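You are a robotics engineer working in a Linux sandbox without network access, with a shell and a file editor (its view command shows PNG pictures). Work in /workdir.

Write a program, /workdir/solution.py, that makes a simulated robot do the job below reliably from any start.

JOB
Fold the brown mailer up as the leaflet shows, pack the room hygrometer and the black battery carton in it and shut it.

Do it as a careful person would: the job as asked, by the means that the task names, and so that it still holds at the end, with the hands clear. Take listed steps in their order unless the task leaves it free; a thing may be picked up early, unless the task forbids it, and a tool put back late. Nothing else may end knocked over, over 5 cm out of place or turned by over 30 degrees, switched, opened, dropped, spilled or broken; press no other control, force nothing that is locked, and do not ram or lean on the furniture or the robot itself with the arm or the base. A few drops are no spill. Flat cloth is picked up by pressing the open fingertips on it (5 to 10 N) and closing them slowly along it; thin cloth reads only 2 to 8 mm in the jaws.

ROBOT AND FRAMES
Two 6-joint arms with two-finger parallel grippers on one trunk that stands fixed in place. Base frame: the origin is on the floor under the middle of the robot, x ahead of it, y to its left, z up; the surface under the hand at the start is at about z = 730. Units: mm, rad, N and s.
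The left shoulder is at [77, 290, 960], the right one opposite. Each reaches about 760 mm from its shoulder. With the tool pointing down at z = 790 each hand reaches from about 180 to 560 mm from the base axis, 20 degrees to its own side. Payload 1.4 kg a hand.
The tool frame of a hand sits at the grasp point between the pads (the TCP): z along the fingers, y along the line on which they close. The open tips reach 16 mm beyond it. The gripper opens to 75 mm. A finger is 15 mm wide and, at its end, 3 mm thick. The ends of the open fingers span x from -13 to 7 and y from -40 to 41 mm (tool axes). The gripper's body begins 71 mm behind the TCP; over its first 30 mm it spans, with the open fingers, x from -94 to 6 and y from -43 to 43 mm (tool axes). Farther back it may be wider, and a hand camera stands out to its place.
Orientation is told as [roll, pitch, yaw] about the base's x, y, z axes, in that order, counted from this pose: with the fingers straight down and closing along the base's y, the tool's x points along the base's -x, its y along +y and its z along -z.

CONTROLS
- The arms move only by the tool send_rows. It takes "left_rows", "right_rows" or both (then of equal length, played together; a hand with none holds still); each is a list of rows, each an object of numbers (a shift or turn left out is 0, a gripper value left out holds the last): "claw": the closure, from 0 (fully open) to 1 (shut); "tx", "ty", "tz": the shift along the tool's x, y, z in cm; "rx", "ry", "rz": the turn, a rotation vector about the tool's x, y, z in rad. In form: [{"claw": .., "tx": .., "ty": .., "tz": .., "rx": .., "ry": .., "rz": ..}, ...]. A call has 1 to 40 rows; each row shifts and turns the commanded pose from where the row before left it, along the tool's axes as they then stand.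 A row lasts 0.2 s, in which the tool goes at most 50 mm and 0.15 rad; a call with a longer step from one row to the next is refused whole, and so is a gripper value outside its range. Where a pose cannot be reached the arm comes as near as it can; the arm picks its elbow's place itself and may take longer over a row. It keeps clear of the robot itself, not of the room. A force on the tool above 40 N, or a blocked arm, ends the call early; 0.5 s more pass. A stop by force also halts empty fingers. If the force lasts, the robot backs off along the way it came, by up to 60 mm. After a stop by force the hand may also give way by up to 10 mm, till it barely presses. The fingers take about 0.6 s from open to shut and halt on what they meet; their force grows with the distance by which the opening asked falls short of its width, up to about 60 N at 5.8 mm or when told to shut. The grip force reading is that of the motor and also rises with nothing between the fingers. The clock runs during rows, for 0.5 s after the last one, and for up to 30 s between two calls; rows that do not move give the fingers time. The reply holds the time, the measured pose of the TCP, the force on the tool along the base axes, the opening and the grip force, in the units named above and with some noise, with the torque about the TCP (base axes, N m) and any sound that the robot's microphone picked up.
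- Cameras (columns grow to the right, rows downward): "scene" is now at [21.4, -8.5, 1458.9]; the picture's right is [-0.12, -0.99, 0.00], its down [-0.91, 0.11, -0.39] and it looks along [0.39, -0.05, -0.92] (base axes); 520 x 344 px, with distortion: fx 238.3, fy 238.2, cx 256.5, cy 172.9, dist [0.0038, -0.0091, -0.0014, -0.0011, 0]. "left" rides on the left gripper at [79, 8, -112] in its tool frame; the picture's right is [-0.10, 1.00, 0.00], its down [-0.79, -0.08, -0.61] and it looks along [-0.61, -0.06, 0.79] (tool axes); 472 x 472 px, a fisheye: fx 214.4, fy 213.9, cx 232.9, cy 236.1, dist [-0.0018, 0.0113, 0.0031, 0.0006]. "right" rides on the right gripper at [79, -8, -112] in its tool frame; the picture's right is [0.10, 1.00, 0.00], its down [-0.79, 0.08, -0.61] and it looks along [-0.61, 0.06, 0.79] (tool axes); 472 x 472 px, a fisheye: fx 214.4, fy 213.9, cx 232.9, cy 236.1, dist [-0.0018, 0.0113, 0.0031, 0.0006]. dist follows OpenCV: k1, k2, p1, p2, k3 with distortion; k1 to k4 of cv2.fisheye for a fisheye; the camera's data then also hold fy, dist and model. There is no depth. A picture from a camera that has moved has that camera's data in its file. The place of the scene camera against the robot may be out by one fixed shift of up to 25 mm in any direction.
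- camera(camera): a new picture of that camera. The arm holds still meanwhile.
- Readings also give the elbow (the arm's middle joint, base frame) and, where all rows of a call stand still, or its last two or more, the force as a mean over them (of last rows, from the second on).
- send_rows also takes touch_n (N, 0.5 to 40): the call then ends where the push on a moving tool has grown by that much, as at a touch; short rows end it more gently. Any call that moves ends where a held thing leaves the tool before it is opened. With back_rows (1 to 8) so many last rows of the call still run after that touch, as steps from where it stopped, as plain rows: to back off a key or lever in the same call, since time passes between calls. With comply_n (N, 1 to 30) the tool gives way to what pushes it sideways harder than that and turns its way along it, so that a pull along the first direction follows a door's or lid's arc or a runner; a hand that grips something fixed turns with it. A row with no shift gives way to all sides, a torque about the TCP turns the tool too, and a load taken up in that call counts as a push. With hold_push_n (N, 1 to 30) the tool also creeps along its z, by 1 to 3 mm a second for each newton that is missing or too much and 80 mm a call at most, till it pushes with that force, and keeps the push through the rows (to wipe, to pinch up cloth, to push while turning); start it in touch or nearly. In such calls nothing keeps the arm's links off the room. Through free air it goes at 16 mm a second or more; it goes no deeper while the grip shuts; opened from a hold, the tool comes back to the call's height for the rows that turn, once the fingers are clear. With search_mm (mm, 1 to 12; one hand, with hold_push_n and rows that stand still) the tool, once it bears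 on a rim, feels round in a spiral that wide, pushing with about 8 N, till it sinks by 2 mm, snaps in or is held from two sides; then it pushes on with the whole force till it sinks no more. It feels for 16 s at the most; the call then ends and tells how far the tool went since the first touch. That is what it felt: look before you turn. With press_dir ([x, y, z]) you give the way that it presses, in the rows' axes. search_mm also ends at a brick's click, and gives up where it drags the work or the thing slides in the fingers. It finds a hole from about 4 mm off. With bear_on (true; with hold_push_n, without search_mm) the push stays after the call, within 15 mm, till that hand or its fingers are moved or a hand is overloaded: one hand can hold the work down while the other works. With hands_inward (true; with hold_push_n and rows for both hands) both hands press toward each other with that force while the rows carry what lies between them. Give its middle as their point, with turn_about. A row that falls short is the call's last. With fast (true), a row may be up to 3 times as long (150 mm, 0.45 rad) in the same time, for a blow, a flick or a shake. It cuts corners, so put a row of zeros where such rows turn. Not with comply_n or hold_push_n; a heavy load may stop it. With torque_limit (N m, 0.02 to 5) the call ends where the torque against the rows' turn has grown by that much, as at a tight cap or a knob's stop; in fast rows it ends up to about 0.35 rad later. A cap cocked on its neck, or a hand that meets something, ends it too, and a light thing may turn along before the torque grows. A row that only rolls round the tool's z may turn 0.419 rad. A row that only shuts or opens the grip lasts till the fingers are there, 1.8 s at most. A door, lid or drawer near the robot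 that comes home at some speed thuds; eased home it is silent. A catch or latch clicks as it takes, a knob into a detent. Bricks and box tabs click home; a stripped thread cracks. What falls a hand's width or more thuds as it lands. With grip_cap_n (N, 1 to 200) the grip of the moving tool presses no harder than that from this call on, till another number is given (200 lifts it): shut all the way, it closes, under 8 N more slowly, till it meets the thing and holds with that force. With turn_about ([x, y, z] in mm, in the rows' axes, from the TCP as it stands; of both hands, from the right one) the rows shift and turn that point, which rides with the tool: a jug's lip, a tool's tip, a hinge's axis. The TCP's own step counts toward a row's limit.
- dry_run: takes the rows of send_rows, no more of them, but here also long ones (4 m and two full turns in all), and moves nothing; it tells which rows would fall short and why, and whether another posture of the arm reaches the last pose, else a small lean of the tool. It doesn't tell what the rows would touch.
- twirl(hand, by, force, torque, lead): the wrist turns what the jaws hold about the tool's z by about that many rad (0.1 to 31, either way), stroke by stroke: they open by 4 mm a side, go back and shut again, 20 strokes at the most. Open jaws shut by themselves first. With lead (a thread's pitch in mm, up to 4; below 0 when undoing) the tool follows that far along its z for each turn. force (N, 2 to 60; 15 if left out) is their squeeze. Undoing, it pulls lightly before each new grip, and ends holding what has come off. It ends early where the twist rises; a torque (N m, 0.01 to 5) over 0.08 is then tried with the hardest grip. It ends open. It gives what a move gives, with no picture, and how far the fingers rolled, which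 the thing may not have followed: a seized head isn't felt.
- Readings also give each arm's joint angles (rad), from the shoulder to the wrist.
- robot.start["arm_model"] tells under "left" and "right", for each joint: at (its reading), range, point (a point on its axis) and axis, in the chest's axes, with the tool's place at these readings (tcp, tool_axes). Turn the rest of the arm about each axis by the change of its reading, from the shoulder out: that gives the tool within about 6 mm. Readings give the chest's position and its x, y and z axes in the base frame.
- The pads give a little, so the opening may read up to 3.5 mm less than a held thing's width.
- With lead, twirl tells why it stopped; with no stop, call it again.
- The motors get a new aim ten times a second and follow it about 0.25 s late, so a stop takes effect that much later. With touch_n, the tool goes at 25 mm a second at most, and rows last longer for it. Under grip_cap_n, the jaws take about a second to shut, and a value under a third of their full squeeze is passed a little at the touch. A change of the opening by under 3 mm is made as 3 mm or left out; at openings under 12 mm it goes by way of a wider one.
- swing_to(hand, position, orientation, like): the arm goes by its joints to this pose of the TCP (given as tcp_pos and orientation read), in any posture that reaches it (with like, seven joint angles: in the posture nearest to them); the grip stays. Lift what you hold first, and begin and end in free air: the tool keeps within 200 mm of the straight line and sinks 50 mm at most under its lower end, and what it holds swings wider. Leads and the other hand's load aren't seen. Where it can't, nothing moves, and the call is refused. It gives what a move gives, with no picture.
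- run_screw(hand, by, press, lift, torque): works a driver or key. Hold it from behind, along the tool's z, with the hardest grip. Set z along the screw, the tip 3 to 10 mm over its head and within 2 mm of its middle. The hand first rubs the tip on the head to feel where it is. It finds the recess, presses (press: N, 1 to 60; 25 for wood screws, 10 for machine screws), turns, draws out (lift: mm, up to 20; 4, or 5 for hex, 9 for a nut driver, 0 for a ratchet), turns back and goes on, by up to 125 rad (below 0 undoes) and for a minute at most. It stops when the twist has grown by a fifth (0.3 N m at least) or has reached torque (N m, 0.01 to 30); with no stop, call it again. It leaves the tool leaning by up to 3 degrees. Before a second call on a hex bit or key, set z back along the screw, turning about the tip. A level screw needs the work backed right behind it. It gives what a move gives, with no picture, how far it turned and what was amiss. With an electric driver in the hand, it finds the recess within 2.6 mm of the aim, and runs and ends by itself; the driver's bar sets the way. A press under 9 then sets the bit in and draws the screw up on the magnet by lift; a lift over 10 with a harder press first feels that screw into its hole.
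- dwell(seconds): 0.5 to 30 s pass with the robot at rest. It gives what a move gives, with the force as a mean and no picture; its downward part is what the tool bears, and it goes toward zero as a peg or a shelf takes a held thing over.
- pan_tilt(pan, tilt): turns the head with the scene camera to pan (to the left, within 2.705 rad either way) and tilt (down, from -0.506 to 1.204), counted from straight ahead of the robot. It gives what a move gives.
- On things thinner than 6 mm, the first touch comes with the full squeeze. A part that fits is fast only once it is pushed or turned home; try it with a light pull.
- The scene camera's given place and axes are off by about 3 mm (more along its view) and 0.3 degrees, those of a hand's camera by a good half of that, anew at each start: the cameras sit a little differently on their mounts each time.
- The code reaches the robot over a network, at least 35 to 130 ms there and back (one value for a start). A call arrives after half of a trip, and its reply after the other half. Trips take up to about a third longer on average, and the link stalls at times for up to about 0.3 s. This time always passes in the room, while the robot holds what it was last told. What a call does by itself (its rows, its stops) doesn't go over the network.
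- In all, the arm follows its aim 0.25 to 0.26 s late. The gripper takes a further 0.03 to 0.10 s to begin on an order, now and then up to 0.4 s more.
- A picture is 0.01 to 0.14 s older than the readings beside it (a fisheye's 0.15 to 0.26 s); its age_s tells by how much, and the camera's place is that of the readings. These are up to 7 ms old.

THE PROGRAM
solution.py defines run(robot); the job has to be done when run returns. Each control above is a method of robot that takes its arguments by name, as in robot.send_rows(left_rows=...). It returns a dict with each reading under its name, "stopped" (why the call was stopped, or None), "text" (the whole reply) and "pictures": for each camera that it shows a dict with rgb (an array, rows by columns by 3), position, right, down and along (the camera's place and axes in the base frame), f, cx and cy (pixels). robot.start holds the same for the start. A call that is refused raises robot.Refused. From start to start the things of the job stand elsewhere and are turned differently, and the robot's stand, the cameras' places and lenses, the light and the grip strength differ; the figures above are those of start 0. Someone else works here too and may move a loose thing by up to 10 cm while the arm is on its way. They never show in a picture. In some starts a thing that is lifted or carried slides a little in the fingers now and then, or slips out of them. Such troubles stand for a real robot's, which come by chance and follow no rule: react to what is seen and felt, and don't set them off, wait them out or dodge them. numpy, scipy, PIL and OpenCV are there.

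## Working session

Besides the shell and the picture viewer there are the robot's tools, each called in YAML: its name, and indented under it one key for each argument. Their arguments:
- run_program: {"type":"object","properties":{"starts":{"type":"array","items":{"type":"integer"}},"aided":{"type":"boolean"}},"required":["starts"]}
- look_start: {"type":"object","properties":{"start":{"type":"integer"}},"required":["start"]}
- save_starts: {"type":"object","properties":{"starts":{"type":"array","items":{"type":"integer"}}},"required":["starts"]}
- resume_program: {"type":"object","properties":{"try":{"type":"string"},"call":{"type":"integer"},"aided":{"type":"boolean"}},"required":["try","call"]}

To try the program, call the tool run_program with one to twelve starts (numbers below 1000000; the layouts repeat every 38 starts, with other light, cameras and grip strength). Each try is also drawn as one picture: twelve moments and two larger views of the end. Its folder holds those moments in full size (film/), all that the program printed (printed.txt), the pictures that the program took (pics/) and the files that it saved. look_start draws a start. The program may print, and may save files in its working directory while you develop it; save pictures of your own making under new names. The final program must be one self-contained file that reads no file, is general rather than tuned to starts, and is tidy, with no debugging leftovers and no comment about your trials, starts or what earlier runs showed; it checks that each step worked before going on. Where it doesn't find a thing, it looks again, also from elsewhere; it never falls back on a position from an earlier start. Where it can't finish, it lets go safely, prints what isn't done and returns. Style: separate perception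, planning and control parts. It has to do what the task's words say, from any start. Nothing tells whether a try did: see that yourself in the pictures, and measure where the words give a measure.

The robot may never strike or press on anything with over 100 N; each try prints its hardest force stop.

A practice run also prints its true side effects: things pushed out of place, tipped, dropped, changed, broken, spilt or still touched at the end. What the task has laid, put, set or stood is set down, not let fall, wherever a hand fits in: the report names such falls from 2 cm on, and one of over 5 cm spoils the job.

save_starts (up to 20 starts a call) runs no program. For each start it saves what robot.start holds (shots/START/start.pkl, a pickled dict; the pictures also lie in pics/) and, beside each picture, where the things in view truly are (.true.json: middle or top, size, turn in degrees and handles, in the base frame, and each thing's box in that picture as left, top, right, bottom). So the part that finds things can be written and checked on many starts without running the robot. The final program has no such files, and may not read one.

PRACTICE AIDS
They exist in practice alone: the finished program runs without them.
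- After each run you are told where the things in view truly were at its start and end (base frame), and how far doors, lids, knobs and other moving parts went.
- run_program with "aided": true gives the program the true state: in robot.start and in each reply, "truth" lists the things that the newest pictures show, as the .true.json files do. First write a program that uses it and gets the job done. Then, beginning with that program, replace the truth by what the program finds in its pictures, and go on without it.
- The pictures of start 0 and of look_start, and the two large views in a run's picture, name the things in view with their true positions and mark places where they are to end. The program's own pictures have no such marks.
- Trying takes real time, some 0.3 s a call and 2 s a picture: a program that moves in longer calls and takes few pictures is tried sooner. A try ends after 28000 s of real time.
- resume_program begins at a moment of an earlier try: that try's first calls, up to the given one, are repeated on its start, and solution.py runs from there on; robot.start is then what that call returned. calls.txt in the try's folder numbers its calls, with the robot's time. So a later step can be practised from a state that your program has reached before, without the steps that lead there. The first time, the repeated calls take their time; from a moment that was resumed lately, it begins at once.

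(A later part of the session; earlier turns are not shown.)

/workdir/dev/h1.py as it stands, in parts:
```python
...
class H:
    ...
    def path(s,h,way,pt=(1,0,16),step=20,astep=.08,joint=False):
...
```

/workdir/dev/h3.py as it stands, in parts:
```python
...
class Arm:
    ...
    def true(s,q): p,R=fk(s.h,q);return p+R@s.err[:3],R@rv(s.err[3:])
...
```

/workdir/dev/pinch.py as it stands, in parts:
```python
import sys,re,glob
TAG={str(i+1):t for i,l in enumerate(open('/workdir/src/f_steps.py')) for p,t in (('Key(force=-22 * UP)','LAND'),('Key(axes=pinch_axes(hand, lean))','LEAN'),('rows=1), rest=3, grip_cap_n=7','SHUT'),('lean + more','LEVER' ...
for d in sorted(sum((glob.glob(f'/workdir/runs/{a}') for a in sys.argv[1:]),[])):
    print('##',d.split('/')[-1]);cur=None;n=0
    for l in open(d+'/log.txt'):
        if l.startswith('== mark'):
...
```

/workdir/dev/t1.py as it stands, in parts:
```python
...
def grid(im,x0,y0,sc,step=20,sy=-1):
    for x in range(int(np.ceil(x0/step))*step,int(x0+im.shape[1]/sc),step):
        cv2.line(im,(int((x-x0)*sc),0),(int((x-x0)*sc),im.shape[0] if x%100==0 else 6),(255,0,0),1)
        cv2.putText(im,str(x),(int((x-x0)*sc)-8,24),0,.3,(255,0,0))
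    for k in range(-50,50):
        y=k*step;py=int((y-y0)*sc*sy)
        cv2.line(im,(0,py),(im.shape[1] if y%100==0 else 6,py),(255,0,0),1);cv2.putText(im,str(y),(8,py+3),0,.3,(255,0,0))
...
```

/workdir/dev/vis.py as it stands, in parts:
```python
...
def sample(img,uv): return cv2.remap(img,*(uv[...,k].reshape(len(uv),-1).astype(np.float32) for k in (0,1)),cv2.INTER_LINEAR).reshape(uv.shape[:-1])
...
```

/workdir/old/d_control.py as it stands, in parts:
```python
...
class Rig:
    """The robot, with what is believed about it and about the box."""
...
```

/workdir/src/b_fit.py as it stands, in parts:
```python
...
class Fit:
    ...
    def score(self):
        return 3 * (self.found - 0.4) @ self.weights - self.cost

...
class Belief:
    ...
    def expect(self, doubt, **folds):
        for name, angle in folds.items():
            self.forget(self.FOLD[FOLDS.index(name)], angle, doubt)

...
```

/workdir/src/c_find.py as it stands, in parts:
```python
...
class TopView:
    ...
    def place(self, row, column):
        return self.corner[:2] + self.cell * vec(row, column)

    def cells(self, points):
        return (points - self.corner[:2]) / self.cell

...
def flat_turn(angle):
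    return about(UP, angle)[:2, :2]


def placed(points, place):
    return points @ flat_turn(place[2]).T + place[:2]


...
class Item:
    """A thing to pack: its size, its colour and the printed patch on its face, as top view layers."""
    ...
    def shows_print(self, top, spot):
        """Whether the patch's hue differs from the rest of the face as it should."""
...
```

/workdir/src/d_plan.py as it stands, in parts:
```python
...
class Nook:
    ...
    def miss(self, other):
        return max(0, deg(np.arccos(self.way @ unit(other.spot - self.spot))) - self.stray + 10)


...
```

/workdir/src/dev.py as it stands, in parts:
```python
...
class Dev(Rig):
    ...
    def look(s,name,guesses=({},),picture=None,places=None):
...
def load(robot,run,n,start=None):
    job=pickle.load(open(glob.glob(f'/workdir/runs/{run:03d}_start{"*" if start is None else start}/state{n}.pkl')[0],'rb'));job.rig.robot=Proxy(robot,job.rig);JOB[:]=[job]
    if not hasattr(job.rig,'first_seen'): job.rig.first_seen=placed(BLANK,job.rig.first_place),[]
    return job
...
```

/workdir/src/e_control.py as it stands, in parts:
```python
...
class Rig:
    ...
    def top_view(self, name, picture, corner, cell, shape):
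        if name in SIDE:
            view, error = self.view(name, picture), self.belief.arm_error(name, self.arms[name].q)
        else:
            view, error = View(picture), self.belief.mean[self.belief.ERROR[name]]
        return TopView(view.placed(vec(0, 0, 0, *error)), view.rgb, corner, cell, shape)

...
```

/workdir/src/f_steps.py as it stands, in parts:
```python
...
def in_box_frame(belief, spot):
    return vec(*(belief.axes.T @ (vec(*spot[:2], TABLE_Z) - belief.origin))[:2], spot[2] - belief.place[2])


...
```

```bash
cd /workdir; cat dev/mont.py | head -30; python3 - <<'E'
import sys,pickle,cv2,numpy as np
sys.path.insert(0,'src')
from dev import *
ims=[]
for f in ['116_start40/pic382r','116_start48/pic369r']:
    d=pickle.load(open('runs/'+f+'.pkl','rb'));ims.append(cv2.resize(d['pic']['rgb'][...,::-1],(640,640)))
r1=np.hstack(ims);ims=[]
for f in ['116_start40/pic388s','116_start48/pic375s']:
    d=pickle.load(open('runs/'+f+'.pkl','rb'));ims.append(cv2.resize(d['pic']['rgb'][...,::-1],(640,423)))
cv2.imwrite('/tmp/a.png',np.vstack([r1,np.hstack(ims)]))
E
```

```text
import sys,cv2,numpy as np
def mont(files,cols,scale=1.0,out='/workdir/view/m.png',labels=None):
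    ims=[]
    for i,f in enumerate(files):
        im=cv2.imread(f) if isinstance(f,str) else f
        im=cv2.resize(im,None,fx=scale,fy=scale,interpolation=cv2.INTER_CUBIC if scale>1 else cv2.INTER_AREA)
        lab=labels[i] if labels else (f[-28:] if isinstance(f,str) else str(i))
        cv2.putText(im,lab,(2,12),0,0.4,(0,255,255),1)
        ims.append(im)
    H=max(i.shape[0] for i in ims);W=max(i.shape[1] for i in ims)
    rows=(len(ims)+cols-1)//cols
    M=np.zeros((H*rows,W*cols,3),np.uint8)
    for k,im in enumerate(ims):
        M[k//cols*H:k//cols*H+im.shape[0],k%cols*W:k%cols*W+im.shape[1]]=im
    cv2.imwrite(out,M)
if __name__=='__main__':
    mont(sys.argv[3:],int(sys.argv[1]),float(sys.argv[2]))
```

View /tmp/a.png

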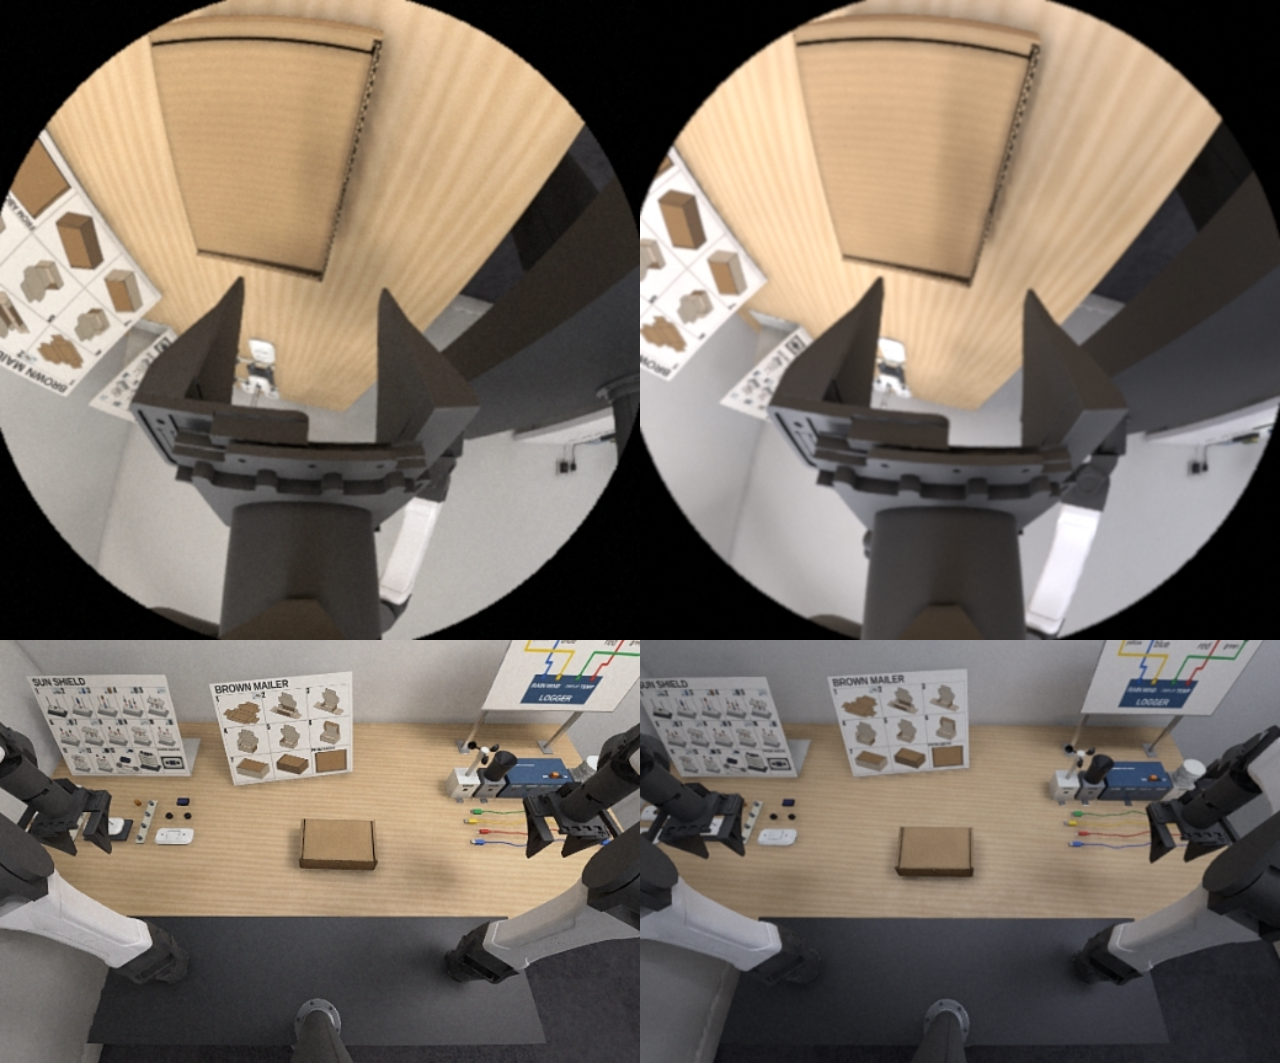

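```bash
cd /workdir; grep -H -A1 'close_lid' runs/*/log.txt | grep LOOK | cut -c1-200 | awk '{print}' | sed 's/runs\///; s/\/log.txt//' | cut -c1-170 | tail -50
```

```text
065_start24-203 LOOK r q0.66 c7 n32 tip 1,51,244 box3,11,1,y5  T~44(41)
066_start24-203 LOOK r q0.76 c1 n21 tip -1,31,242 box2,4,1,y1 
075_start33-277 LOOK r q0.31 BAD c1 n42 s-12,-12,-18,-10 tip -4,-27,152 box-9,75,1,y0  L~90(46) T~90(25) rw~88(93)
076_start33-289 LOOK r q0.44 c4 n23 s-1,0,1,-11 tip 14,-15,148 box10,11,1,y3  L~52(48) T~80(72)
077_start33-294 LOOK r q0.88 c1 n23 s31,34,20,14 tip 0,-25,149 box2,2,1,y0  L~79(79) T~92(98)
078_start24-330 LOOK r q0.36 c4 n34 s-14,-8,-7,-10 tip -3,-30,153 box-4,-24,1,y-7  L~59(54) T~94(34) rbe~95(90)
086_start2-282 LOOK r q0.51 c2 n38 s7,6,12,-4 tip -1,-34,143 box-21,-3,1,y-1  L~65(51) T~91(-9) ri~92(97)
088_start2-281 LOOK r q0.86 c3 n30 s30,39,26,22 tip -2,-16,149 box0,-4,1,y-0  L~85(91) T~84(89) rt~78(82) ri~92(97) lt~83(92) li~99(88)
102_start24-330 LOOK r q0.76 c0 n47 s48,41,29,13 tip 3,-29,147 box5,1,1,y-1  L~89(91)/0.0 T~89(88)/0.7
106_start12-421 LOOK r q0.87 c1 n28 s29,38,28,27 tip 2,-25,149 box1,2,1,y-0  L~83(91)/0.0 T~86(89)/0.8 ri~93(99)
114_start0-584 LOOK r q0.82 c1 n32 s38,37,31,21 tip 1,-33,150 box-1,3,1,y-1  L~87(91)/0.0 T~85(89)/0.8
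114_start1-406 LOOK r q0.80 c0 n33 s38,25,28,18 tip 4,-28,149 box0,3,1,y-1  L~89(91)/0.0 T~89(88)/0.7 li~94(99)
114_start15-383 LOOK r q0.84 c2 n37 s44,46,30,21 tip 3,-29,148 box-3,0,1,y-1  L~85(91)/0.0 T~87(89)/0.8 ri~94(98)
114_start29-517 LOOK r q0.75 c0 n40 s40,36,28,22 tip 7,-25,146 box2,6,1,y-0  L~89(91)/0.0 T~90(89)/0.7 rfe~82(90)
114_start31-647 LOOK r q0.86 c1 n30 s40,27,29,20 tip 5,-27,148 box0,2,1,y-0  L~85(91)/0.0 T~85(89)/0.9
116_start40-382 LOOK r q0.72 c3 n35 s30,29,30,17 tip -3,-33,151 box-4,1,1,y-0  B~87(91) L~70(91)/0.0 T~91(89)/0.6 ri~92(99) lt~86(81)
116_start41-382 LOOK r q0.78 c0 n31 s34,31,27,17 tip 4,-23,146 box2,3,1,y-1  L~87(91)/0.0 T~87(89)/0.5 ri~94(98)
116_start42-379 LOOK r q0.81 c0 n29 s34,33,25,15 tip 4,-29,148 box1,1,1,y-1  L~88(91)/0.0 T~89(88)/0.7
116_start44-337 LOOK r q0.78 c0 n40 s44,33,22,16 tip 3,-28,149 box3,5,1,y-0  L~90(91)/0.0 T~90(88)/0.7
116_start45-375 LOOK r q0.81 c0 n32 s38,26,36,20 tip 2,-22,148 box2,1,1,y-1  B~87(91) L~86(91)/0.0 T~90(89)/0.7 ri~94(99)
116_start46-357 LOOK r q0.84 c2 n28 s35,37,25,14 tip -8,-24,146 box-9,1,1,y0  B~87(91) L~82(91)/0.0 T~87(89)/0.9
116_start48-369 LOOK r q0.69 c3 n37 s25,24,29,17 tip 2,-25,147 box3,1,1,y1  L~71(91)/0.0 T~92(88)/0.6 ri~93(99)
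116_start49-375 LOOK r q0.80 c2 n38 s32,44,38,14 tip -7,-26,145 box-8,2,1,y-0  L~81(91)/0.0 T~86(89)/0.8 ri~93(98)
```

```bash
cd /workdir; cat > dev/t60.py <<'E'
import sys,pickle,cv2,glob,re,numpy as np
sys.path.insert(0,'/workdir/src')
from dev import *
import dev
L='075_start33-277 076_start33-289 077_start33-294 078_start24-330 086_start2-282 088_start2-281 102_start24-330 106_start12-421 114_start0-584 114_start1-406 114_start15-383 114_start29-517 114_start31-647 116_start40-382 116_start41-382 116_start42-379 116_start44-337 116_start45-375 116_start46-357 116_start48-369 116_start49-375'.split()
ims=[]
for l in L:
    r,n=l.split('-');d=pickle.load(open(f'/workdir/runs/{r}/pic{n}r.pkl','rb'))
    rig=Rig.__new__(Rig);rig.belief,rig.arms,rig.reply=d['belief'],d['arms'],d['reply']
    rig.belief.expect(2,L=90,T=90)
    fit=Rig.look(rig,'right',picture=d['pic'])
    top=rig.top_view('right',d['pic'],(*(rig.belief.place[:2]-160),WALL+2),2,(160,160))
    pts=grid(vec(-125,-55),vec(0,5),vec(1,0),20,50)
    light=sample(np.float32(top.layers[...,2]),top.cells(placed(pts,rig.belief.place))[...,::-1])
    dark=np.median(light[:,-8:],axis=1)-light[:,10:40].min(1)
    print(l,d['ang']['L'],fit and (round(fit.quality,2),round(fit.score())),np.round(np.percentile(dark,[10,25,50])*100),np.median(light.argmin(1))-125)
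    pts=grid(vec(-150,90),vec(0,-1),vec(1,0),180,300)
    im=np.uint8(np.clip(200*np.exp(sample(np.float32(top.layers[...,2]),top.cells(placed(pts,rig.belief.place))[...,::-1])),0,255));cv2.putText(im,f"{l[:3]} {d['ang']['L']}",(2,12),0,.4,0);ims.append(im)
ims+=[ims[0]*0]*(-len(ims)%4)
cv2.imwrite('/tmp/a.png',np.vstack([np.hstack(ims[i:i+4]) for i in range(0,len(ims),4)]))
E
python3 dev/t60.py
```

```text
075_start33-277 46.5 None [-10.  -3.  -0.] -82.0
076_start33-289 47.7 (0.41, -1) [ 7. 11. 13.] -125.0
077_start33-294 78.7 (0.81, 26) [2. 5. 7.] -106.0
078_start24-330 54.5 None [3. 4. 6.] -124.5
086_start2-282 50.6 (0.45, 3) [ 5.  7. 11.] -125.0
088_start2-281 90.8 (0.8, 37) [61. 73. 93.] -98.0
102_start24-330 91.2 (0.76, 47) [56. 67. 77.] -100.0
106_start12-421 90.8 (0.81, 37) [63. 68. 89.] -102.0
114_start0-584 91.0 (0.78, 37) [62. 76. 85.] -99.0
114_start1-406 91.1 (0.8, 38) [63. 70. 84.] -100.0
114_start15-383 91.0 (0.74, 33) [83. 88. 97.] -98.0
114_start29-517 91.0 (0.75, 40) [63. 68. 79.] -102.0
114_start31-647 91.0 (0.86, 35) [71. 84. 98.] -100.0
116_start40-382 90.8 (0.75, 31) [56. 58. 76.] -88.0
116_start41-382 91.0 (0.78, 42) [53. 66. 72.] -102.0
116_start42-379 91.0 (0.8, 33) [76. 86. 94.] -100.0
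116_start44-337 91.1 (0.78, 44) [72. 77. 84.] -99.0
116_start45-375 90.8 (0.81, 37) [67. 71. 84.] -101.0
116_start46-357 91.0 (0.71, 30) [77. 84. 90.] -98.0
116_start48-369 91.1 (0.77, 33) [58. 63. 79.] -100.0
116_start49-375 90.8 (0.8, 24) [70. 75. 88.] -100.0
```

View /tmp/a.png

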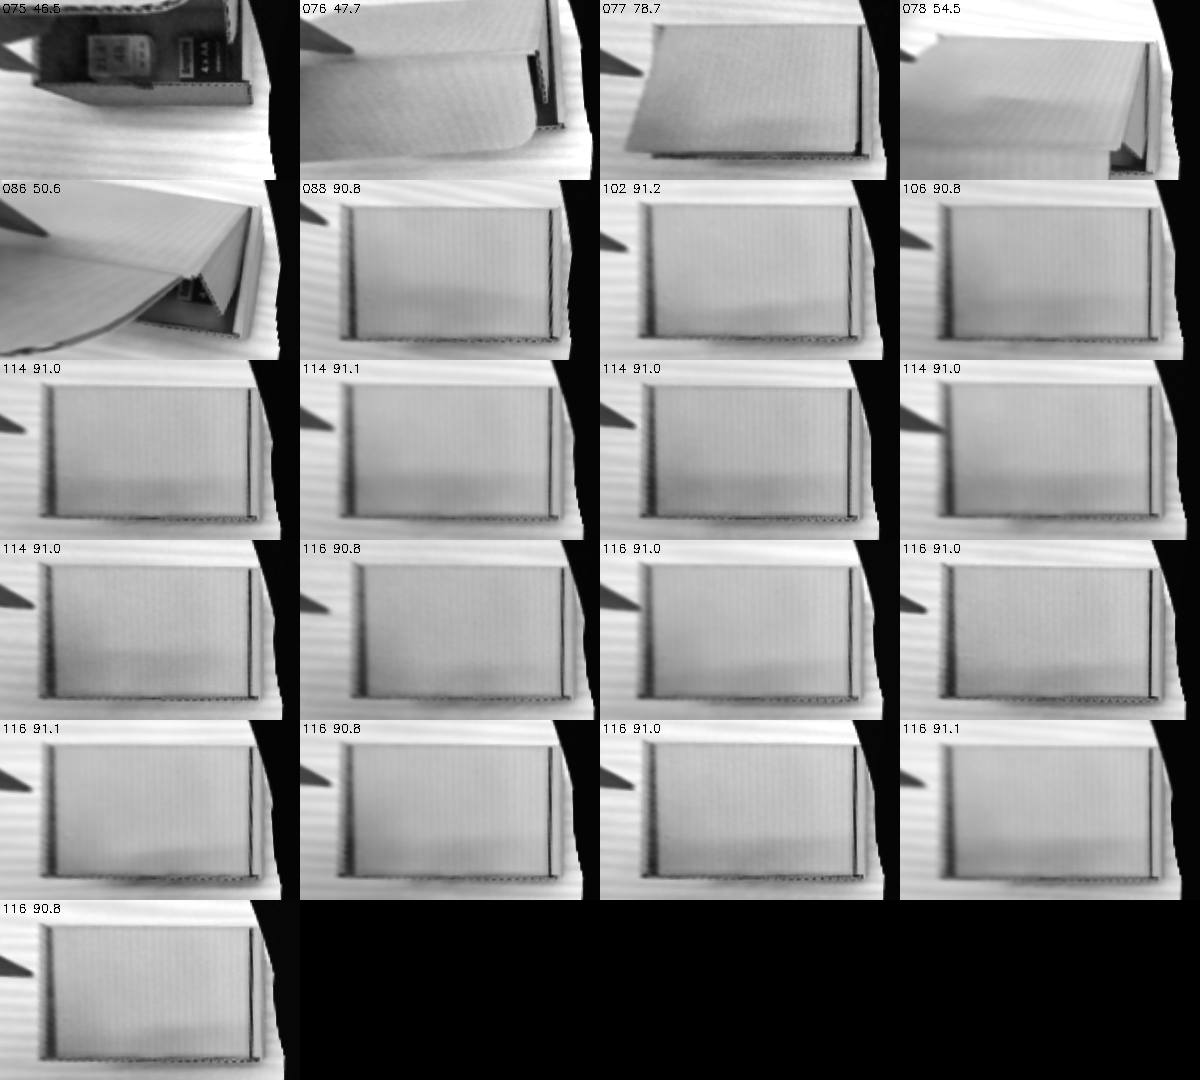

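```bash
cd /workdir; grep -H 'SPOT s' runs/11[0-6]*/log.txt | sed 's/runs\///; s/\/log.txt//' | awk '{print $1,$4,$5,$6,$7}' | awk -F'[: ]' '{printf "%s%s", ($1==p? " | " : "\n"$1": "), $2" "$3" "$4" "$6; p=$1}' | cut -c1-420; echo; python3 - <<'E'
import sys,pickle,cv2,numpy as np
sys.path.insert(0,'src')
from dev import *
ims=[]
for f in ['116_start47/pic291s','116_start59/pic305s']:
    d=pickle.load(open('runs/'+f+'.pkl','rb'));ims.append(cv2.resize(d['pic']['rgb'][:260,:,::-1],None,fx=2.2,fy=2.2,interpolation=cv2.INTER_CUBIC))
cv2.imwrite('/tmp/a.png',np.vstack(ims))
E
```

```text
114_start0: 3 ometer 308,300,106 -2,-17,y2 | 3 carton 340,-384,6 -10,-7,y7 | 468 ometer 312,312,104 2,-5,y0 | 488 ometer 384,-16,0 5,-2,y0 | 492 carton 344,-376,6 -6,1,y7 | 513 carton 368,-92,172 -2,1,y-4
114_start1: 3 ometer 344,384,-54 -13,6,y1 | 3 carton 288,-268,136 -15,10,y-5 | 291 ometer 352,368,-54 -4,-6,y0 | 311 ometer 368,72,-180 0,-2,y-1 | 315 carton 300,-280,134 -3,-2,y-7 | 335 carton 356,-4,-188 -5,1,y-7
114_start15: 3 ometer 276,360,88 11,-10,y3 | 3 carton 364,-256,-40 5,-2,y4 | 265 ometer 268,364,90 3,-6,y5 | 288 ometer 372,80,0 6,-6,y0 | 292 carton 356,-256,-34 -3,-2,y10 | 312 carton 364,-4,6 2,-5,y7
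114_start21: 3 ometer 268,284,-124 -4,10,y2 | 3 carton 268,-396,78 -10,17,y0
114_start29: 3 ometer 280,392,-146 0,-10,y-1 | 3 carton 264,-268,-8 -6,-7,y0 | 402 ometer 280,400,-146 0,-2,y-1 | 422 ometer 364,76,-180 3,0,y-1 | 426 carton 264,-260,-8 -6,1,y0 | 446 carton 360,-12,6 1,-2,y6
114_start31: 3 ometer 252,360,22 -5,0,y1 | 3 carton 336,-296,-66 -12,4,y2 | 532 ometer 260,352,22 3,-8,y1 | 552 ometer 376,44,0 3,-3,y0 | 556 carton 344,-300,-66 -4,0,y2 | 576 carton 364,-52,4 -2,-9,y7
115_start0: 3 ometer 308,300,106 -2,-17,y2 | 3 carton 340,-384,6 -10,-7,y7
115_start21: 3 ometer 268,284,-124 -4,10,y2 | 3 carton 268,-396,82 -10,17,y4
115_start29: 3 ometer 280,392,-146 0,-10,y-1 | 3 carton 264,-268,-8 -6,-7,y0
115_start31: 3 ometer 252,360,22 -5,0,y1 | 3 carton 336,-296,-62 -12,4,y6
116_start40: 3 ometer 380,320,-186 24,-5,y-1 | 3 carton 412,-376,-122 19,1,y3 | 243 ometer 364,320,-186 8,-5,y-1 | 264 ometer 380,-24,0 7,-4,y0 | 268 carton 392,-376,-122 -1,1,y3 | 290 carton 456,-440,-102 2,9,y24 | 311 carton 364,-112,6 1,-3,y7
116_start41: 3 ometer 356,436,34 -5,-4,y-4 | 3 carton 400,-224,96 -9,7,y3 | 240 ometer 360,436,34 -1,-4,y-4 | 260 ometer 376,104,0 2,1,y-1 | 264 carton 404,-228,94 -5,3,y1 | 291 carton 384,-196,174 -6,2,y-5 | 311 carton 360,12,174 -5,-2,y-4
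116_start42: 3 ometer 352,312,148 18,-2,y4 | 3 carton 344,-288,-58 12,5,y1 | 263 ometer 336,312,148 2,-2,y4 | 284 ometer 364,56,0 5,0,y1 | 288 carton 328,-288,-58 -4,5,y1 | 308 carton 356,-32,6 -2,-2,y8
116_start44: 3 ometer 448,392,100 -10,-14,y2 | 3 carton 408,-280,-150 -13,-8,y3 | 217 ometer 456,404,100 -2,-2,y2 | 237 ometer 400,60,0 3,2,y2 | 241 carton 416,-268,-158 -5,4,y-5 | 265 carton 388,-32,-2 -6,-4,y2
116_start45: 3 ometer 324,376,-80 2,9,y1 | 3 carton 328,-220,-98 -2,13,y4 | 238 ometer 324,364,-76 2,-3,y5 | 258 ometer 364,100,-180 6,2,y2 | 262 carton 328,-232,-100 -2,1,y2 | 284 carton 264,-204,-100 4,2,y0 | 304 carton 356,16,-88 1,1,y1
116_start46: 3 ometer 360,396,158 14,-4,y-1 | 3 carton 356,-340,-112 10,4,y-3 | 241 ometer 348,400,158 2,0,y-1 | 262 ometer 360,104,0 5,3,y-1 | 266 carton 344,-340,-112 -2,4,y-3 | 286 carton 352,4,4 1,0,y6
116_start47: 3 ometer 432,316,102 -5,-1,y-1 | 3 carton 488,-384,164 -17,6,y-2 | 247 ometer 440,316,104 3,-1,y1 | 267 ometer 380,56,0 4,-2,y-2 | 271 carton 496,-388,164 -9,2,y-2 | 291 carton 684,444,-80 311,469,y-78 | 304 carton 560,592,-178 187,617,y4 | 323 carton 684,440,-90 311,465,y-88 | 336 carton 684,440,-90 311,465,y-88
116_start48: 3 ometer 336,456,-56 14,16,y3 | 3 carton 340,-236,-148 6,22,y-7 | 253 ometer 324,440,-56 2,0,y3 | 274 ometer 372,92,-180 5,7,y2 | 278 carton 328,-252,-148 -6,6,y-7 | 298 carton 360,-4,-2 -2,2,y-1
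116_start49: 3 ometer 396,368,14 -7,-7,y-2 | 3 carton 400,-228,-18 -16,-1,y9 | 259 ometer 400,372,14 -3,-3,y-2 | 279 ometer 360,104,0 2,3,y-1 | 283 carton 408,-224,-18 -8,3,y9 | 303 carton 348,12,6 -6,2,y8
116_start59: 3 ometer 272,260,-124 0,-14,y2 | 3 carton 264,-420,80 -14,-7,y2 | 261 ometer 276,268,-124 4,-6,y2 | 281 ometer 380,-4,-180 8,-4,y1 | 285 carton 272,-412,80 -6,1,y2 | 305 carton 780,-584,-4 409,-500,y89 | 318 carton 780,-580,-4 409,-496,y89 | 331 carton 780,-580,-4 409,-496,y89 | 344 carton 780,-580,-4 409,-496,y89
```

View /tmp/a.png

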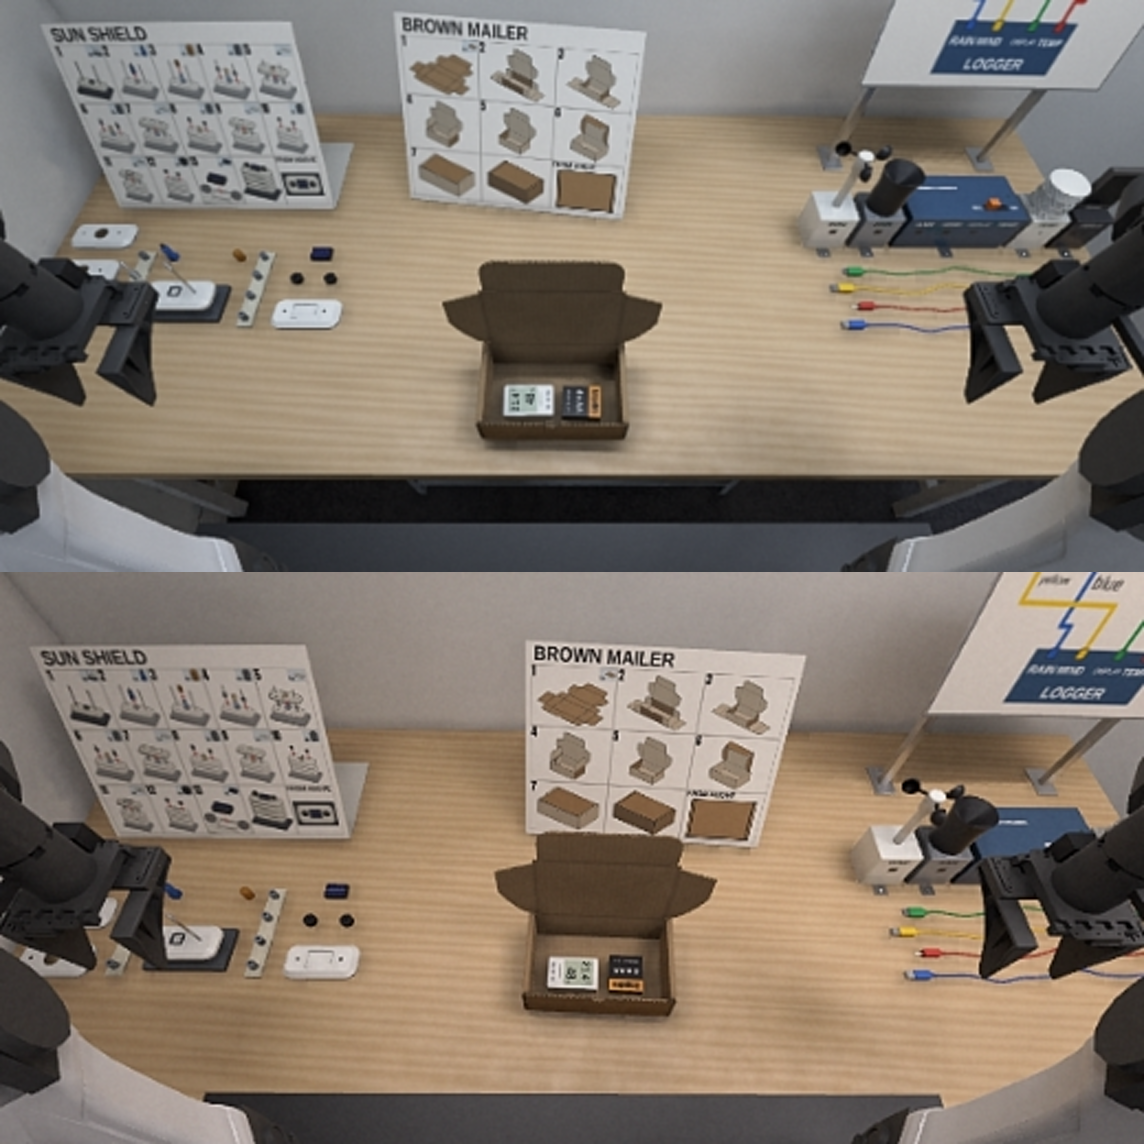

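```bash
cd /workdir; cat > dev/t61.py <<'E'
import sys,pickle,cv2,glob,re,numpy as np
sys.path.insert(0,'/workdir/src')
from dev import *
import dev
from multiprocessing import Pool
def scores(item,top,yaws,ground,inside):
    middle = top.place(*(vec(*top.layers.shape[:2]) / 2))
    skew = (top.eye[:2] - middle) * item.size[2] / top.eye[2]
    image = np.clip(top.layers, (-0.5, -0.2, -1), (0.7, 0.2, 0.4)).astype(np.float32) * item.WEIGHTS
    it=Item(item.name,item.size,vec(*item.colour)-ground,item.patch,vec(*item.patch_colour)-ground)
    size = len(it.drawing(0, skew, top.cell))
    window = cv2.getStructuringElement(cv2.MORPH_ELLIPSE, (size, size)).astype(np.float32);window /= window.sum()
    variance = (cv2.filter2D(image**2, -1, window) - cv2.filter2D(image, -1, window) ** 2).sum(2)
    M=[]
    for yaw in yaws:
        drawing = it.drawing(yaw, skew, top.cell);drawing -= (drawing * window[..., None]).sum((0, 1))
        kernel = drawing * window[..., None] / np.sqrt((drawing**2 * window[..., None]).sum())
        match = sum(cv2.filter2D(image[..., k], -1, kernel[..., k]) for k in range(3)) / np.sqrt(variance + 0.004)
        match=match*inside
        M.append((match.max(), *top.place(*np.unravel_index(match.argmax(), match.shape)), yaw))
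    return next(((s,vec(*p)) for s,*p in sorted(M,reverse=True) if item.shows_print(top,vec(*p))),(0,vec(0,0,0)))
def one(f):
    cv2.setNumThreads(1)
    d=pickle.load(open(f,'rb'))
    if not d['at'].startswith('spot_item'): return []
    rig=Rig.__new__(Rig);rig.belief,rig.arms,rig.reply=d['belief'],d['arms'],d['reply'];out=[]
    for item in (HYGROMETER,CARTON):
        t=d['things'][item.name];true=vec(*t['centre'][:2],t['yaw']);ib=in_box_frame(rig.belief,true);isin=abs(ib[0])<108 and abs(ib[1])<66
        top=rig.top_view('scene',d['pic'],(*WHOLE_TABLE[0][:2],item.size[2]),*WHOLE_TABLE[1:])
        pts=grid(top.corner[:2],vec(top.cell,0),vec(0,top.cell),*top.layers.shape[:2]);loc=(pts-rig.belief.place[:2])@flat_turn(rig.belief.place[2])
        inside=(np.abs(loc)<(90,50)).all(2);reach=(pts[...,0]<600)&(np.abs(pts[...,1])<560)
        floor=np.median(top.layers[(np.abs(loc)<(100,60)).all(2)],0)
        near=norm(pts-true[:2],axis=2)<25
        r=[f[14:],item.name[-6:],isin,floor]
        for g,m in ((vec(0,0,0),inside),(vec(0.05,0,-0.7),inside),(vec(0,0,0),reach&~inside&~near),(vec(0,0,0),near)):
            s,p=scores(item,top,range(-180,180,10),g,m);r+=[s,norm((p-true)[:2])]
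        out.append(r)
    return out
if __name__=='__main__':
    R=sum(Pool(6).map(one,sorted(glob.glob('/workdir/runs/11[0-6]_*/pic*s.pkl'))),[])
    pickle.dump(R,open('/tmp/R.pkl','wb'))
    for n in ('ometer','carton'):
        for isin in (True,False):
            S=[r for r in R if r[1]==n and r[2]==isin];A=np.array([r[4:] for r in S]);print(n,isin,len(S),'floor',np.median([r[3] for r in S],0).round(2).tolist())
            for k,name in enumerate(('box/table ground','box/dark ground','elsewhere','at truth')): print('   ',name,np.percentile(A[:,2*k],[0,10,50,90,100]).round(2).tolist(),'off',np.percentile(A[:,2*k+1],[50,100]).round().tolist())
E
nproc; time python3 dev/t61.py
```

```text
2
ometer True 54 floor [0.029999999329447746, -0.0, -0.4699999988079071]
    box/table ground [0.63, 0.66, 0.72, 0.74, 0.75] off [5.0, 9.0]
    box/dark ground [0.78, 0.8, 0.82, 0.83, 0.84] off [7.0, 11.0]
    elsewhere [0.0, 0.0, 0.31, 0.4, 0.41] off [375.0, 566.0]
    at truth [0.63, 0.66, 0.72, 0.74, 0.75] off [5.0, 9.0]
ometer False 15 floor [0.03999999910593033, 0.0, -0.3700000047683716]
    box/table ground [0.0, 0.0, 0.0, 0.0, 0.0] off [490.0, 612.0]
    box/dark ground [0.0, 0.0, 0.0, 0.0, 0.0] off [490.0, 612.0]
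    elsewhere [0.0, 0.0, 0.38, 0.57, 0.6] off [443.0, 733.0]
    at truth [0.76, 0.79, 0.81, 0.82, 0.83] off [4.0, 9.0]
carton True 21 floor [0.029999999329447746, -0.009999999776482582, -0.6600000262260437]
    box/table ground [0.54, 0.54, 0.61, 0.67, 0.7] off [4.0, 9.0]
    box/dark ground [0.55, 0.55, 0.61, 0.66, 0.7] off [8.0, 9.0]
    elsewhere [0.47, 0.5, 0.53, 0.54, 0.55] off [505.0, 606.0]
    at truth [0.54, 0.54, 0.61, 0.67, 0.7] off [4.0, 9.0]
carton False 48 floor [0.029999999329447746, -0.0, -0.4099999964237213]
    box/table ground [0.37, 0.39, 0.41, 0.43, 0.44] off [337.0, 506.0]
    box/dark ground [0.3, 0.33, 0.45, 0.48, 0.5] off [340.0, 468.0]
    elsewhere [0.53, 0.53, 0.55, 0.59, 0.61] off [27.0, 944.0]
    at truth [0.57, 0.76, 0.79, 0.81, 0.84] off [6.0, 12.0]
real	1m35.064s
user	3m2.601s
sys	0m0.561s
```

```bash
cd /workdir; cat > dev/t62.py <<'E'
import sys,pickle,cv2,glob,re,numpy as np
sys.path.insert(0,'/workdir/src')
from dev import *
import dev
from multiprocessing import Pool
from scipy.ndimage import maximum_filter
def ratio(self,top,spot):
    def hue(along):
        points = placed(np.array([(a, b) for a in range(-16, 17, 4) for b in along]), spot)
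        return np.median(sample(np.float32(top.layers[..., :2]), top.cells(points)[None, :, ::-1])[0], axis=0)
    _, low, high = self.patch
    wanted = (vec(*self.patch_colour) - self.colour)[:2]
    a,b=hue(range(low + 3, high - 2, 3)),hue(range(3 - self.size[1] // 2, low - 2, 3))
    return (a-b) @ wanted/(wanted@wanted),*a,*b
def cands(item,top,yaws):
    middle = top.place(*(vec(*top.layers.shape[:2]) / 2))
    skew = (top.eye[:2] - middle) * item.size[2] / top.eye[2]
    image = np.clip(top.layers, (-0.5, -0.2, -1), (0.7, 0.2, 0.4)).astype(np.float32) * item.WEIGHTS
    size = len(item.drawing(0, skew, top.cell))
    window = cv2.getStructuringElement(cv2.MORPH_ELLIPSE, (size, size)).astype(np.float32);window /= window.sum()
    variance = (cv2.filter2D(image**2, -1, window) - cv2.filter2D(image, -1, window) ** 2).sum(2)
    M=[]
    for yaw in yaws:
        drawing = item.drawing(yaw, skew, top.cell);drawing -= (drawing * window[..., None]).sum((0, 1))
        kernel = drawing * window[..., None] / np.sqrt((drawing**2 * window[..., None]).sum())
        match = sum(cv2.filter2D(image[..., k], -1, kernel[..., k]) for k in range(3)) / np.sqrt(variance + 0.004)
        for r,c in np.argwhere((match==maximum_filter(match,15))&(match>0.36)):
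            p=vec(*top.place(r,c),yaw);M.append((match[r,c],*p,*ratio(item,top,p)))
    return np.array(M).reshape(-1,9)
def one(f):
    cv2.setNumThreads(1)
    d=pickle.load(open(f,'rb'))
    if not d['at'].startswith(('spot_item','survey')): return []
    rig=Rig.__new__(Rig);rig.belief,rig.arms,rig.reply=d['belief'],d['arms'],d['reply'];out=[]
    for item in (HYGROMETER,CARTON):
        t=d['things'][item.name];true=vec(*t['centre'][:2],t['yaw']);ib=in_box_frame(rig.belief,true);isin=abs(ib[0])<108 and abs(ib[1])<66
        top=rig.top_view('scene',d['pic'],(*WHOLE_TABLE[0][:2],item.size[2]),*WHOLE_TABLE[1:])
        out.append((f[14:],item.name[-6:],isin,true,cands(item,top,range(-180,180,10))))
    return out
if __name__=='__main__':
    R=sum(Pool(2).map(one,sorted(glob.glob('/workdir/runs/11[0-6]_*/pic*s.pkl'))),[])
    pickle.dump(R,open('/tmp/R.pkl','wb'))
E
time python3 dev/t62.py; cat > dev/t63.py <<'E'
import pickle,numpy as np,matplotlib;matplotlib.use('Agg');import matplotlib.pyplot as P
R=pickle.load(open('/tmp/R.pkl','rb'));f,ax=P.subplots(1,2,figsize=(13,6))
for a,n in zip(ax,('ometer','carton')):
    for name,m,isin,true,C in R:
        if m!=n: continue
        d=np.linalg.norm(C[:,1:3]-true[:2],axis=1);T=C[d<32];F=C[d>60]
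        reach=(F[:,1]<600)&(abs(F[:,2])<560)
        a.plot(F[~reach,0],F[~reach,4],'.',c='orange',ms=2);a.plot(F[reach,0],F[reach,4],'r.',ms=2)
        if len(T): b=T[T[:,0].argmax()];a.plot(b[0],b[4],'bo' if isin else 'go',ms=4)
        if not len(T) or b[0]<.7 and not isin: print(name,n,true,b.round(2))
    a.set_title(n);a.grid()
P.savefig('/tmp/a.png',dpi=85)
E
python3 dev/t63.py
```

```text
real	0m57.144s
user	1m49.604s
sys	0m0.529s
Traceback (most recent call last):
  File "/workdir/dev/t63.py", line 1, in <module>
    import pickle,numpy as np,matplotlib;matplotlib.use('Agg');import matplotlib.pyplot as P
    ^^^^^^^^^^^^^^^^^^^^^^^^^^^^^^^^^^^^
ModuleNotFoundError: No module named 'matplotlib'
```

View /tmp/a.png

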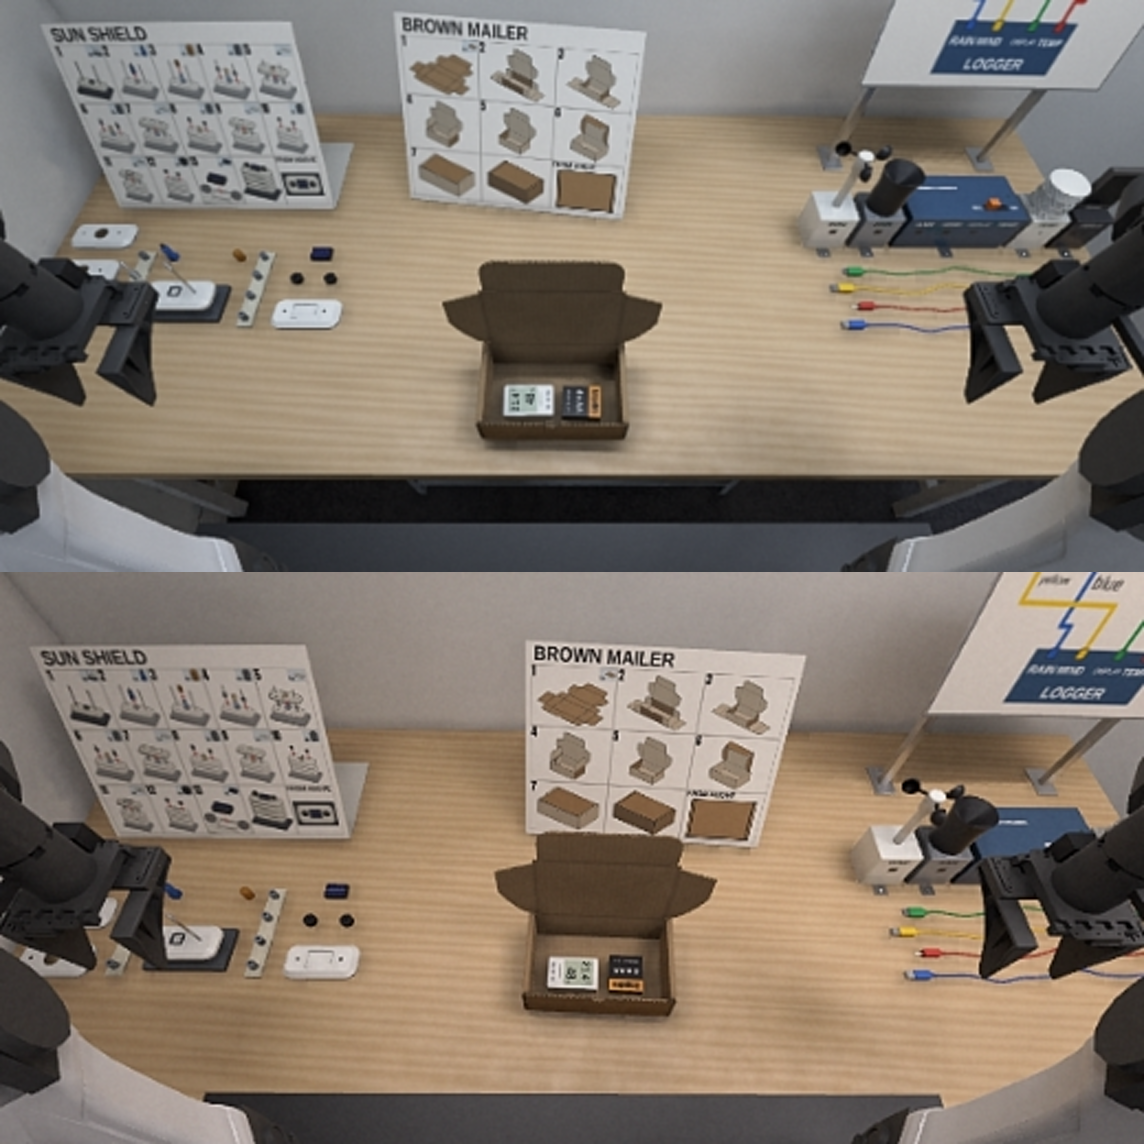

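```bash
cd /workdir; cat > dev/t63.py <<'E'
import pickle,numpy as np
np.set_printoptions(precision=2,suppress=True,linewidth=200)
R=pickle.load(open('/tmp/R.pkl','rb'))
for n in ('ometer','carton'):
    TT={True:[],False:[]};FF=[]
    for name,m,isin,true,C in R:
        if m!=n: continue
        d=np.linalg.norm(C[:,1:3]-true[:2],axis=1);T=C[d<32];F=C[d>60];FF+=list(F)
        if len(T): b=T[T[:,0].argmax()];TT[isin].append(b)
        if not len(T) or b[0]<.7 and not isin: print(name,n,true,b.round(2))
    for k in TT: print(n,k,'score ratio patchW patchG faceW faceG\n',np.percentile(np.array(TT[k])[:,[0,4,5,6,7,8]],[0,10,50,100],axis=0))
    F=np.array(FF)
    for lo in (.2,.3,.4,.5,.6,.7):
        G=F[F[:,4]>lo];reach=(G[:,1]<600)&(abs(G[:,2])<560)
        print(' false with ratio >',lo,len(G),G[G[:,0].argmax()] if len(G) else '',G[reach][:,0].max(initial=0).round(2))
E
python3 dev/t63.py
```

```text
ometer True score ratio patchW patchG faceW faceG
 [[ 0.63  0.41 -0.36  0.02 -0.39 -0.05]
 [ 0.66  0.42 -0.35  0.02 -0.39 -0.04]
 [ 0.72  0.5  -0.34  0.03 -0.37 -0.04]
 [ 0.75  0.54 -0.32  0.03 -0.34 -0.03]]
ometer False score ratio patchW patchG faceW faceG
 [[ 0.76  0.43 -0.37  0.02 -0.39 -0.04]
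 [ 0.78  0.47 -0.36  0.03 -0.39 -0.04]
 [ 0.81  0.5  -0.35  0.03 -0.37 -0.04]
 [ 0.83  0.56 -0.33  0.04 -0.33 -0.03]]
 false with ratio > 0.2 2859 [  0.61 408.   676.     0.     0.37   0.     0.    -0.43  -0.05] 0.51
 false with ratio > 0.3 1549 [  0.61 408.   676.     0.     0.37   0.     0.    -0.43  -0.05] 0.5
 false with ratio > 0.4 317 [  0.61 396.   676.     0.     0.41   0.     0.    -0.4   -0.05] 0.43
 false with ratio > 0.5 157 [   0.5   776.   -640.   -180.      0.53    0.      0.     -0.45   -0.07] 0.0
 false with ratio > 0.6 12 [  0.42 492.   676.    80.     0.61  -0.01  -0.    -0.38  -0.08] 0.0
 false with ratio > 0.7 7 [  0.41 492.   676.    70.     0.72   0.    -0.    -0.48  -0.1 ] 0.0
116_start40/pic290s.pkl carton [ 454. -449. -126.] [   0.57  460.   -440.   -100.      0.45    0.13    0.03   -0.34   -0.04]
carton True score ratio patchW patchG faceW faceG
 [[ 0.54  0.61  0.26 -0.   -0.39 -0.06]
 [ 0.54  0.62  0.28  0.   -0.38 -0.06]
 [ 0.61  0.73  0.41  0.04 -0.36 -0.05]
 [ 0.7   0.87  0.55  0.08 -0.32 -0.05]]
carton False score ratio patchW patchG faceW faceG
 [[ 0.57  0.45  0.12 -0.02 -0.41 -0.06]
 [ 0.76  0.53  0.18 -0.01 -0.4  -0.06]
 [ 0.79  0.62  0.28  0.01 -0.38 -0.05]
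 [ 0.84  0.73  0.37  0.05 -0.34 -0.04]]
 false with ratio > 0.2 34402 [  0.6  420.   676.   -90.     0.22   0.     0.    -0.23  -0.03] 0.55
 false with ratio > 0.3 24989 [   0.58  768.   -584.    -10.      0.31    0.06    0.     -0.27   -0.04] 0.55
 false with ratio > 0.4 4846 [  0.56 632.   544.   -80.     0.44   0.04   0.    -0.41  -0.17] 0.55
 false with ratio > 0.5 1110 [  0.54 588.   544.   -90.     0.52   0.05   0.01  -0.49  -0.18] 0.54
 false with ratio > 0.6 615 [   0.52  736.   -556.    -30.      0.86   -0.     -0.02   -0.91   -0.05] 0.45
 false with ratio > 0.7 323 [   0.52  736.   -556.    -30.      0.86   -0.     -0.02   -0.91   -0.05] 0.43
```

```bash
cd /workdir; cat > dev/t63.py <<'E'
import pickle,numpy as np
np.set_printoptions(precision=2,suppress=True,linewidth=200)
R=pickle.load(open('/tmp/R.pkl','rb'))
for n,pc in (('ometer',np.array([-.42,.06])),('carton',np.array([.6,.04]))):
  for lo in (.1,.15,.2,.25):
    marg=[];fs=[];miss=[]
    for name,m,isin,true,C in R:
        if m!=n: continue
        C=C[(C[:,4]>.2)&(C[:,5:7]@pc>lo*pc@pc)]
        d=np.linalg.norm(C[:,1:3]-true[:2],axis=1);T=C[d<32];F=C[d>60]
        t,f=T[:,0].max(initial=0),F[:,0].max(initial=0);marg.append(t-f);fs.append((f,name,F[F[:,0].argmax()] if len(F) else 0))
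        if t<.5: miss.append(name)
    print(n,lo,np.percentile(marg,[0,5,50]),max(fs,key=lambda a:a[0]),miss)
E
python3 dev/t63.py;python3 - <<'E'
import sys,pickle,cv2,numpy as np
sys.path.insert(0,'src')
from dev import *
d=pickle.load(open('runs/116_start40/pic290s.pkl','rb'));cv2.imwrite('/tmp/a.png',cv2.resize(d['pic']['rgb'][:260,:,::-1],None,fx=2.2,fy=2.2,interpolation=cv2.INTER_CUBIC))
E
```

```text
ometer 0.1 [0.2  0.24 0.35] (np.float64(0.5107821226119995), '116_start44/pic241s.pkl', array([  0.51, 848.  , 160.  , -90.  ,   0.2 ,  -0.05,  -0.01,  -0.28,  -0.03])) []
ometer 0.15 [0.2  0.25 0.36] (np.float64(0.4958697557449341), '114_start15/pic265s.pkl', array([   0.5 ,  848.  , -188.  , -100.  ,    0.2 ,   -0.14,   -0.02,   -0.33,   -0.04])) []
ometer 0.2 [0.2  0.27 0.4 ] (np.float64(0.4958697557449341), '114_start15/pic265s.pkl', array([   0.5 ,  848.  , -188.  , -100.  ,    0.2 ,   -0.14,   -0.02,   -0.33,   -0.04])) []
ometer 0.25 [0.2  0.27 0.43] (np.float64(0.4958697557449341), '114_start15/pic265s.pkl', array([   0.5 ,  848.  , -188.  , -100.  ,    0.2 ,   -0.14,   -0.02,   -0.33,   -0.04])) []
carton 0.1 [0.02 0.04 0.26] (np.float64(0.5607261657714844), '116_start59/pic003s.pkl', array([   0.56,  772.  , -584.  ,  -20.  ,    0.31,    0.06,    0.  ,   -0.26,   -0.04])) []
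carton 0.15 [0.02 0.04 0.27] (np.float64(0.5422751307487488), '114_start31/pic552s.pkl', array([  0.54, 496.  , 648.  ,   0.  ,   0.31,   0.09,   0.01,  -0.24,  -0.01])) []
carton 0.2 [0.02 0.05 0.28] (np.float64(0.534989058971405), '116_start40/pic264s.pkl', array([  0.53, 552.  , 560.  ,  10.  ,   0.31,   0.17,   0.02,  -0.15,  -0.01])) []
carton 0.25 [-0.44  0.04  0.28] (np.float64(0.534989058971405), '116_start40/pic264s.pkl', array([  0.53, 552.  , 560.  ,  10.  ,   0.31,   0.17,   0.02,  -0.15,  -0.01])) ['116_start45/pic284s.pkl']
```

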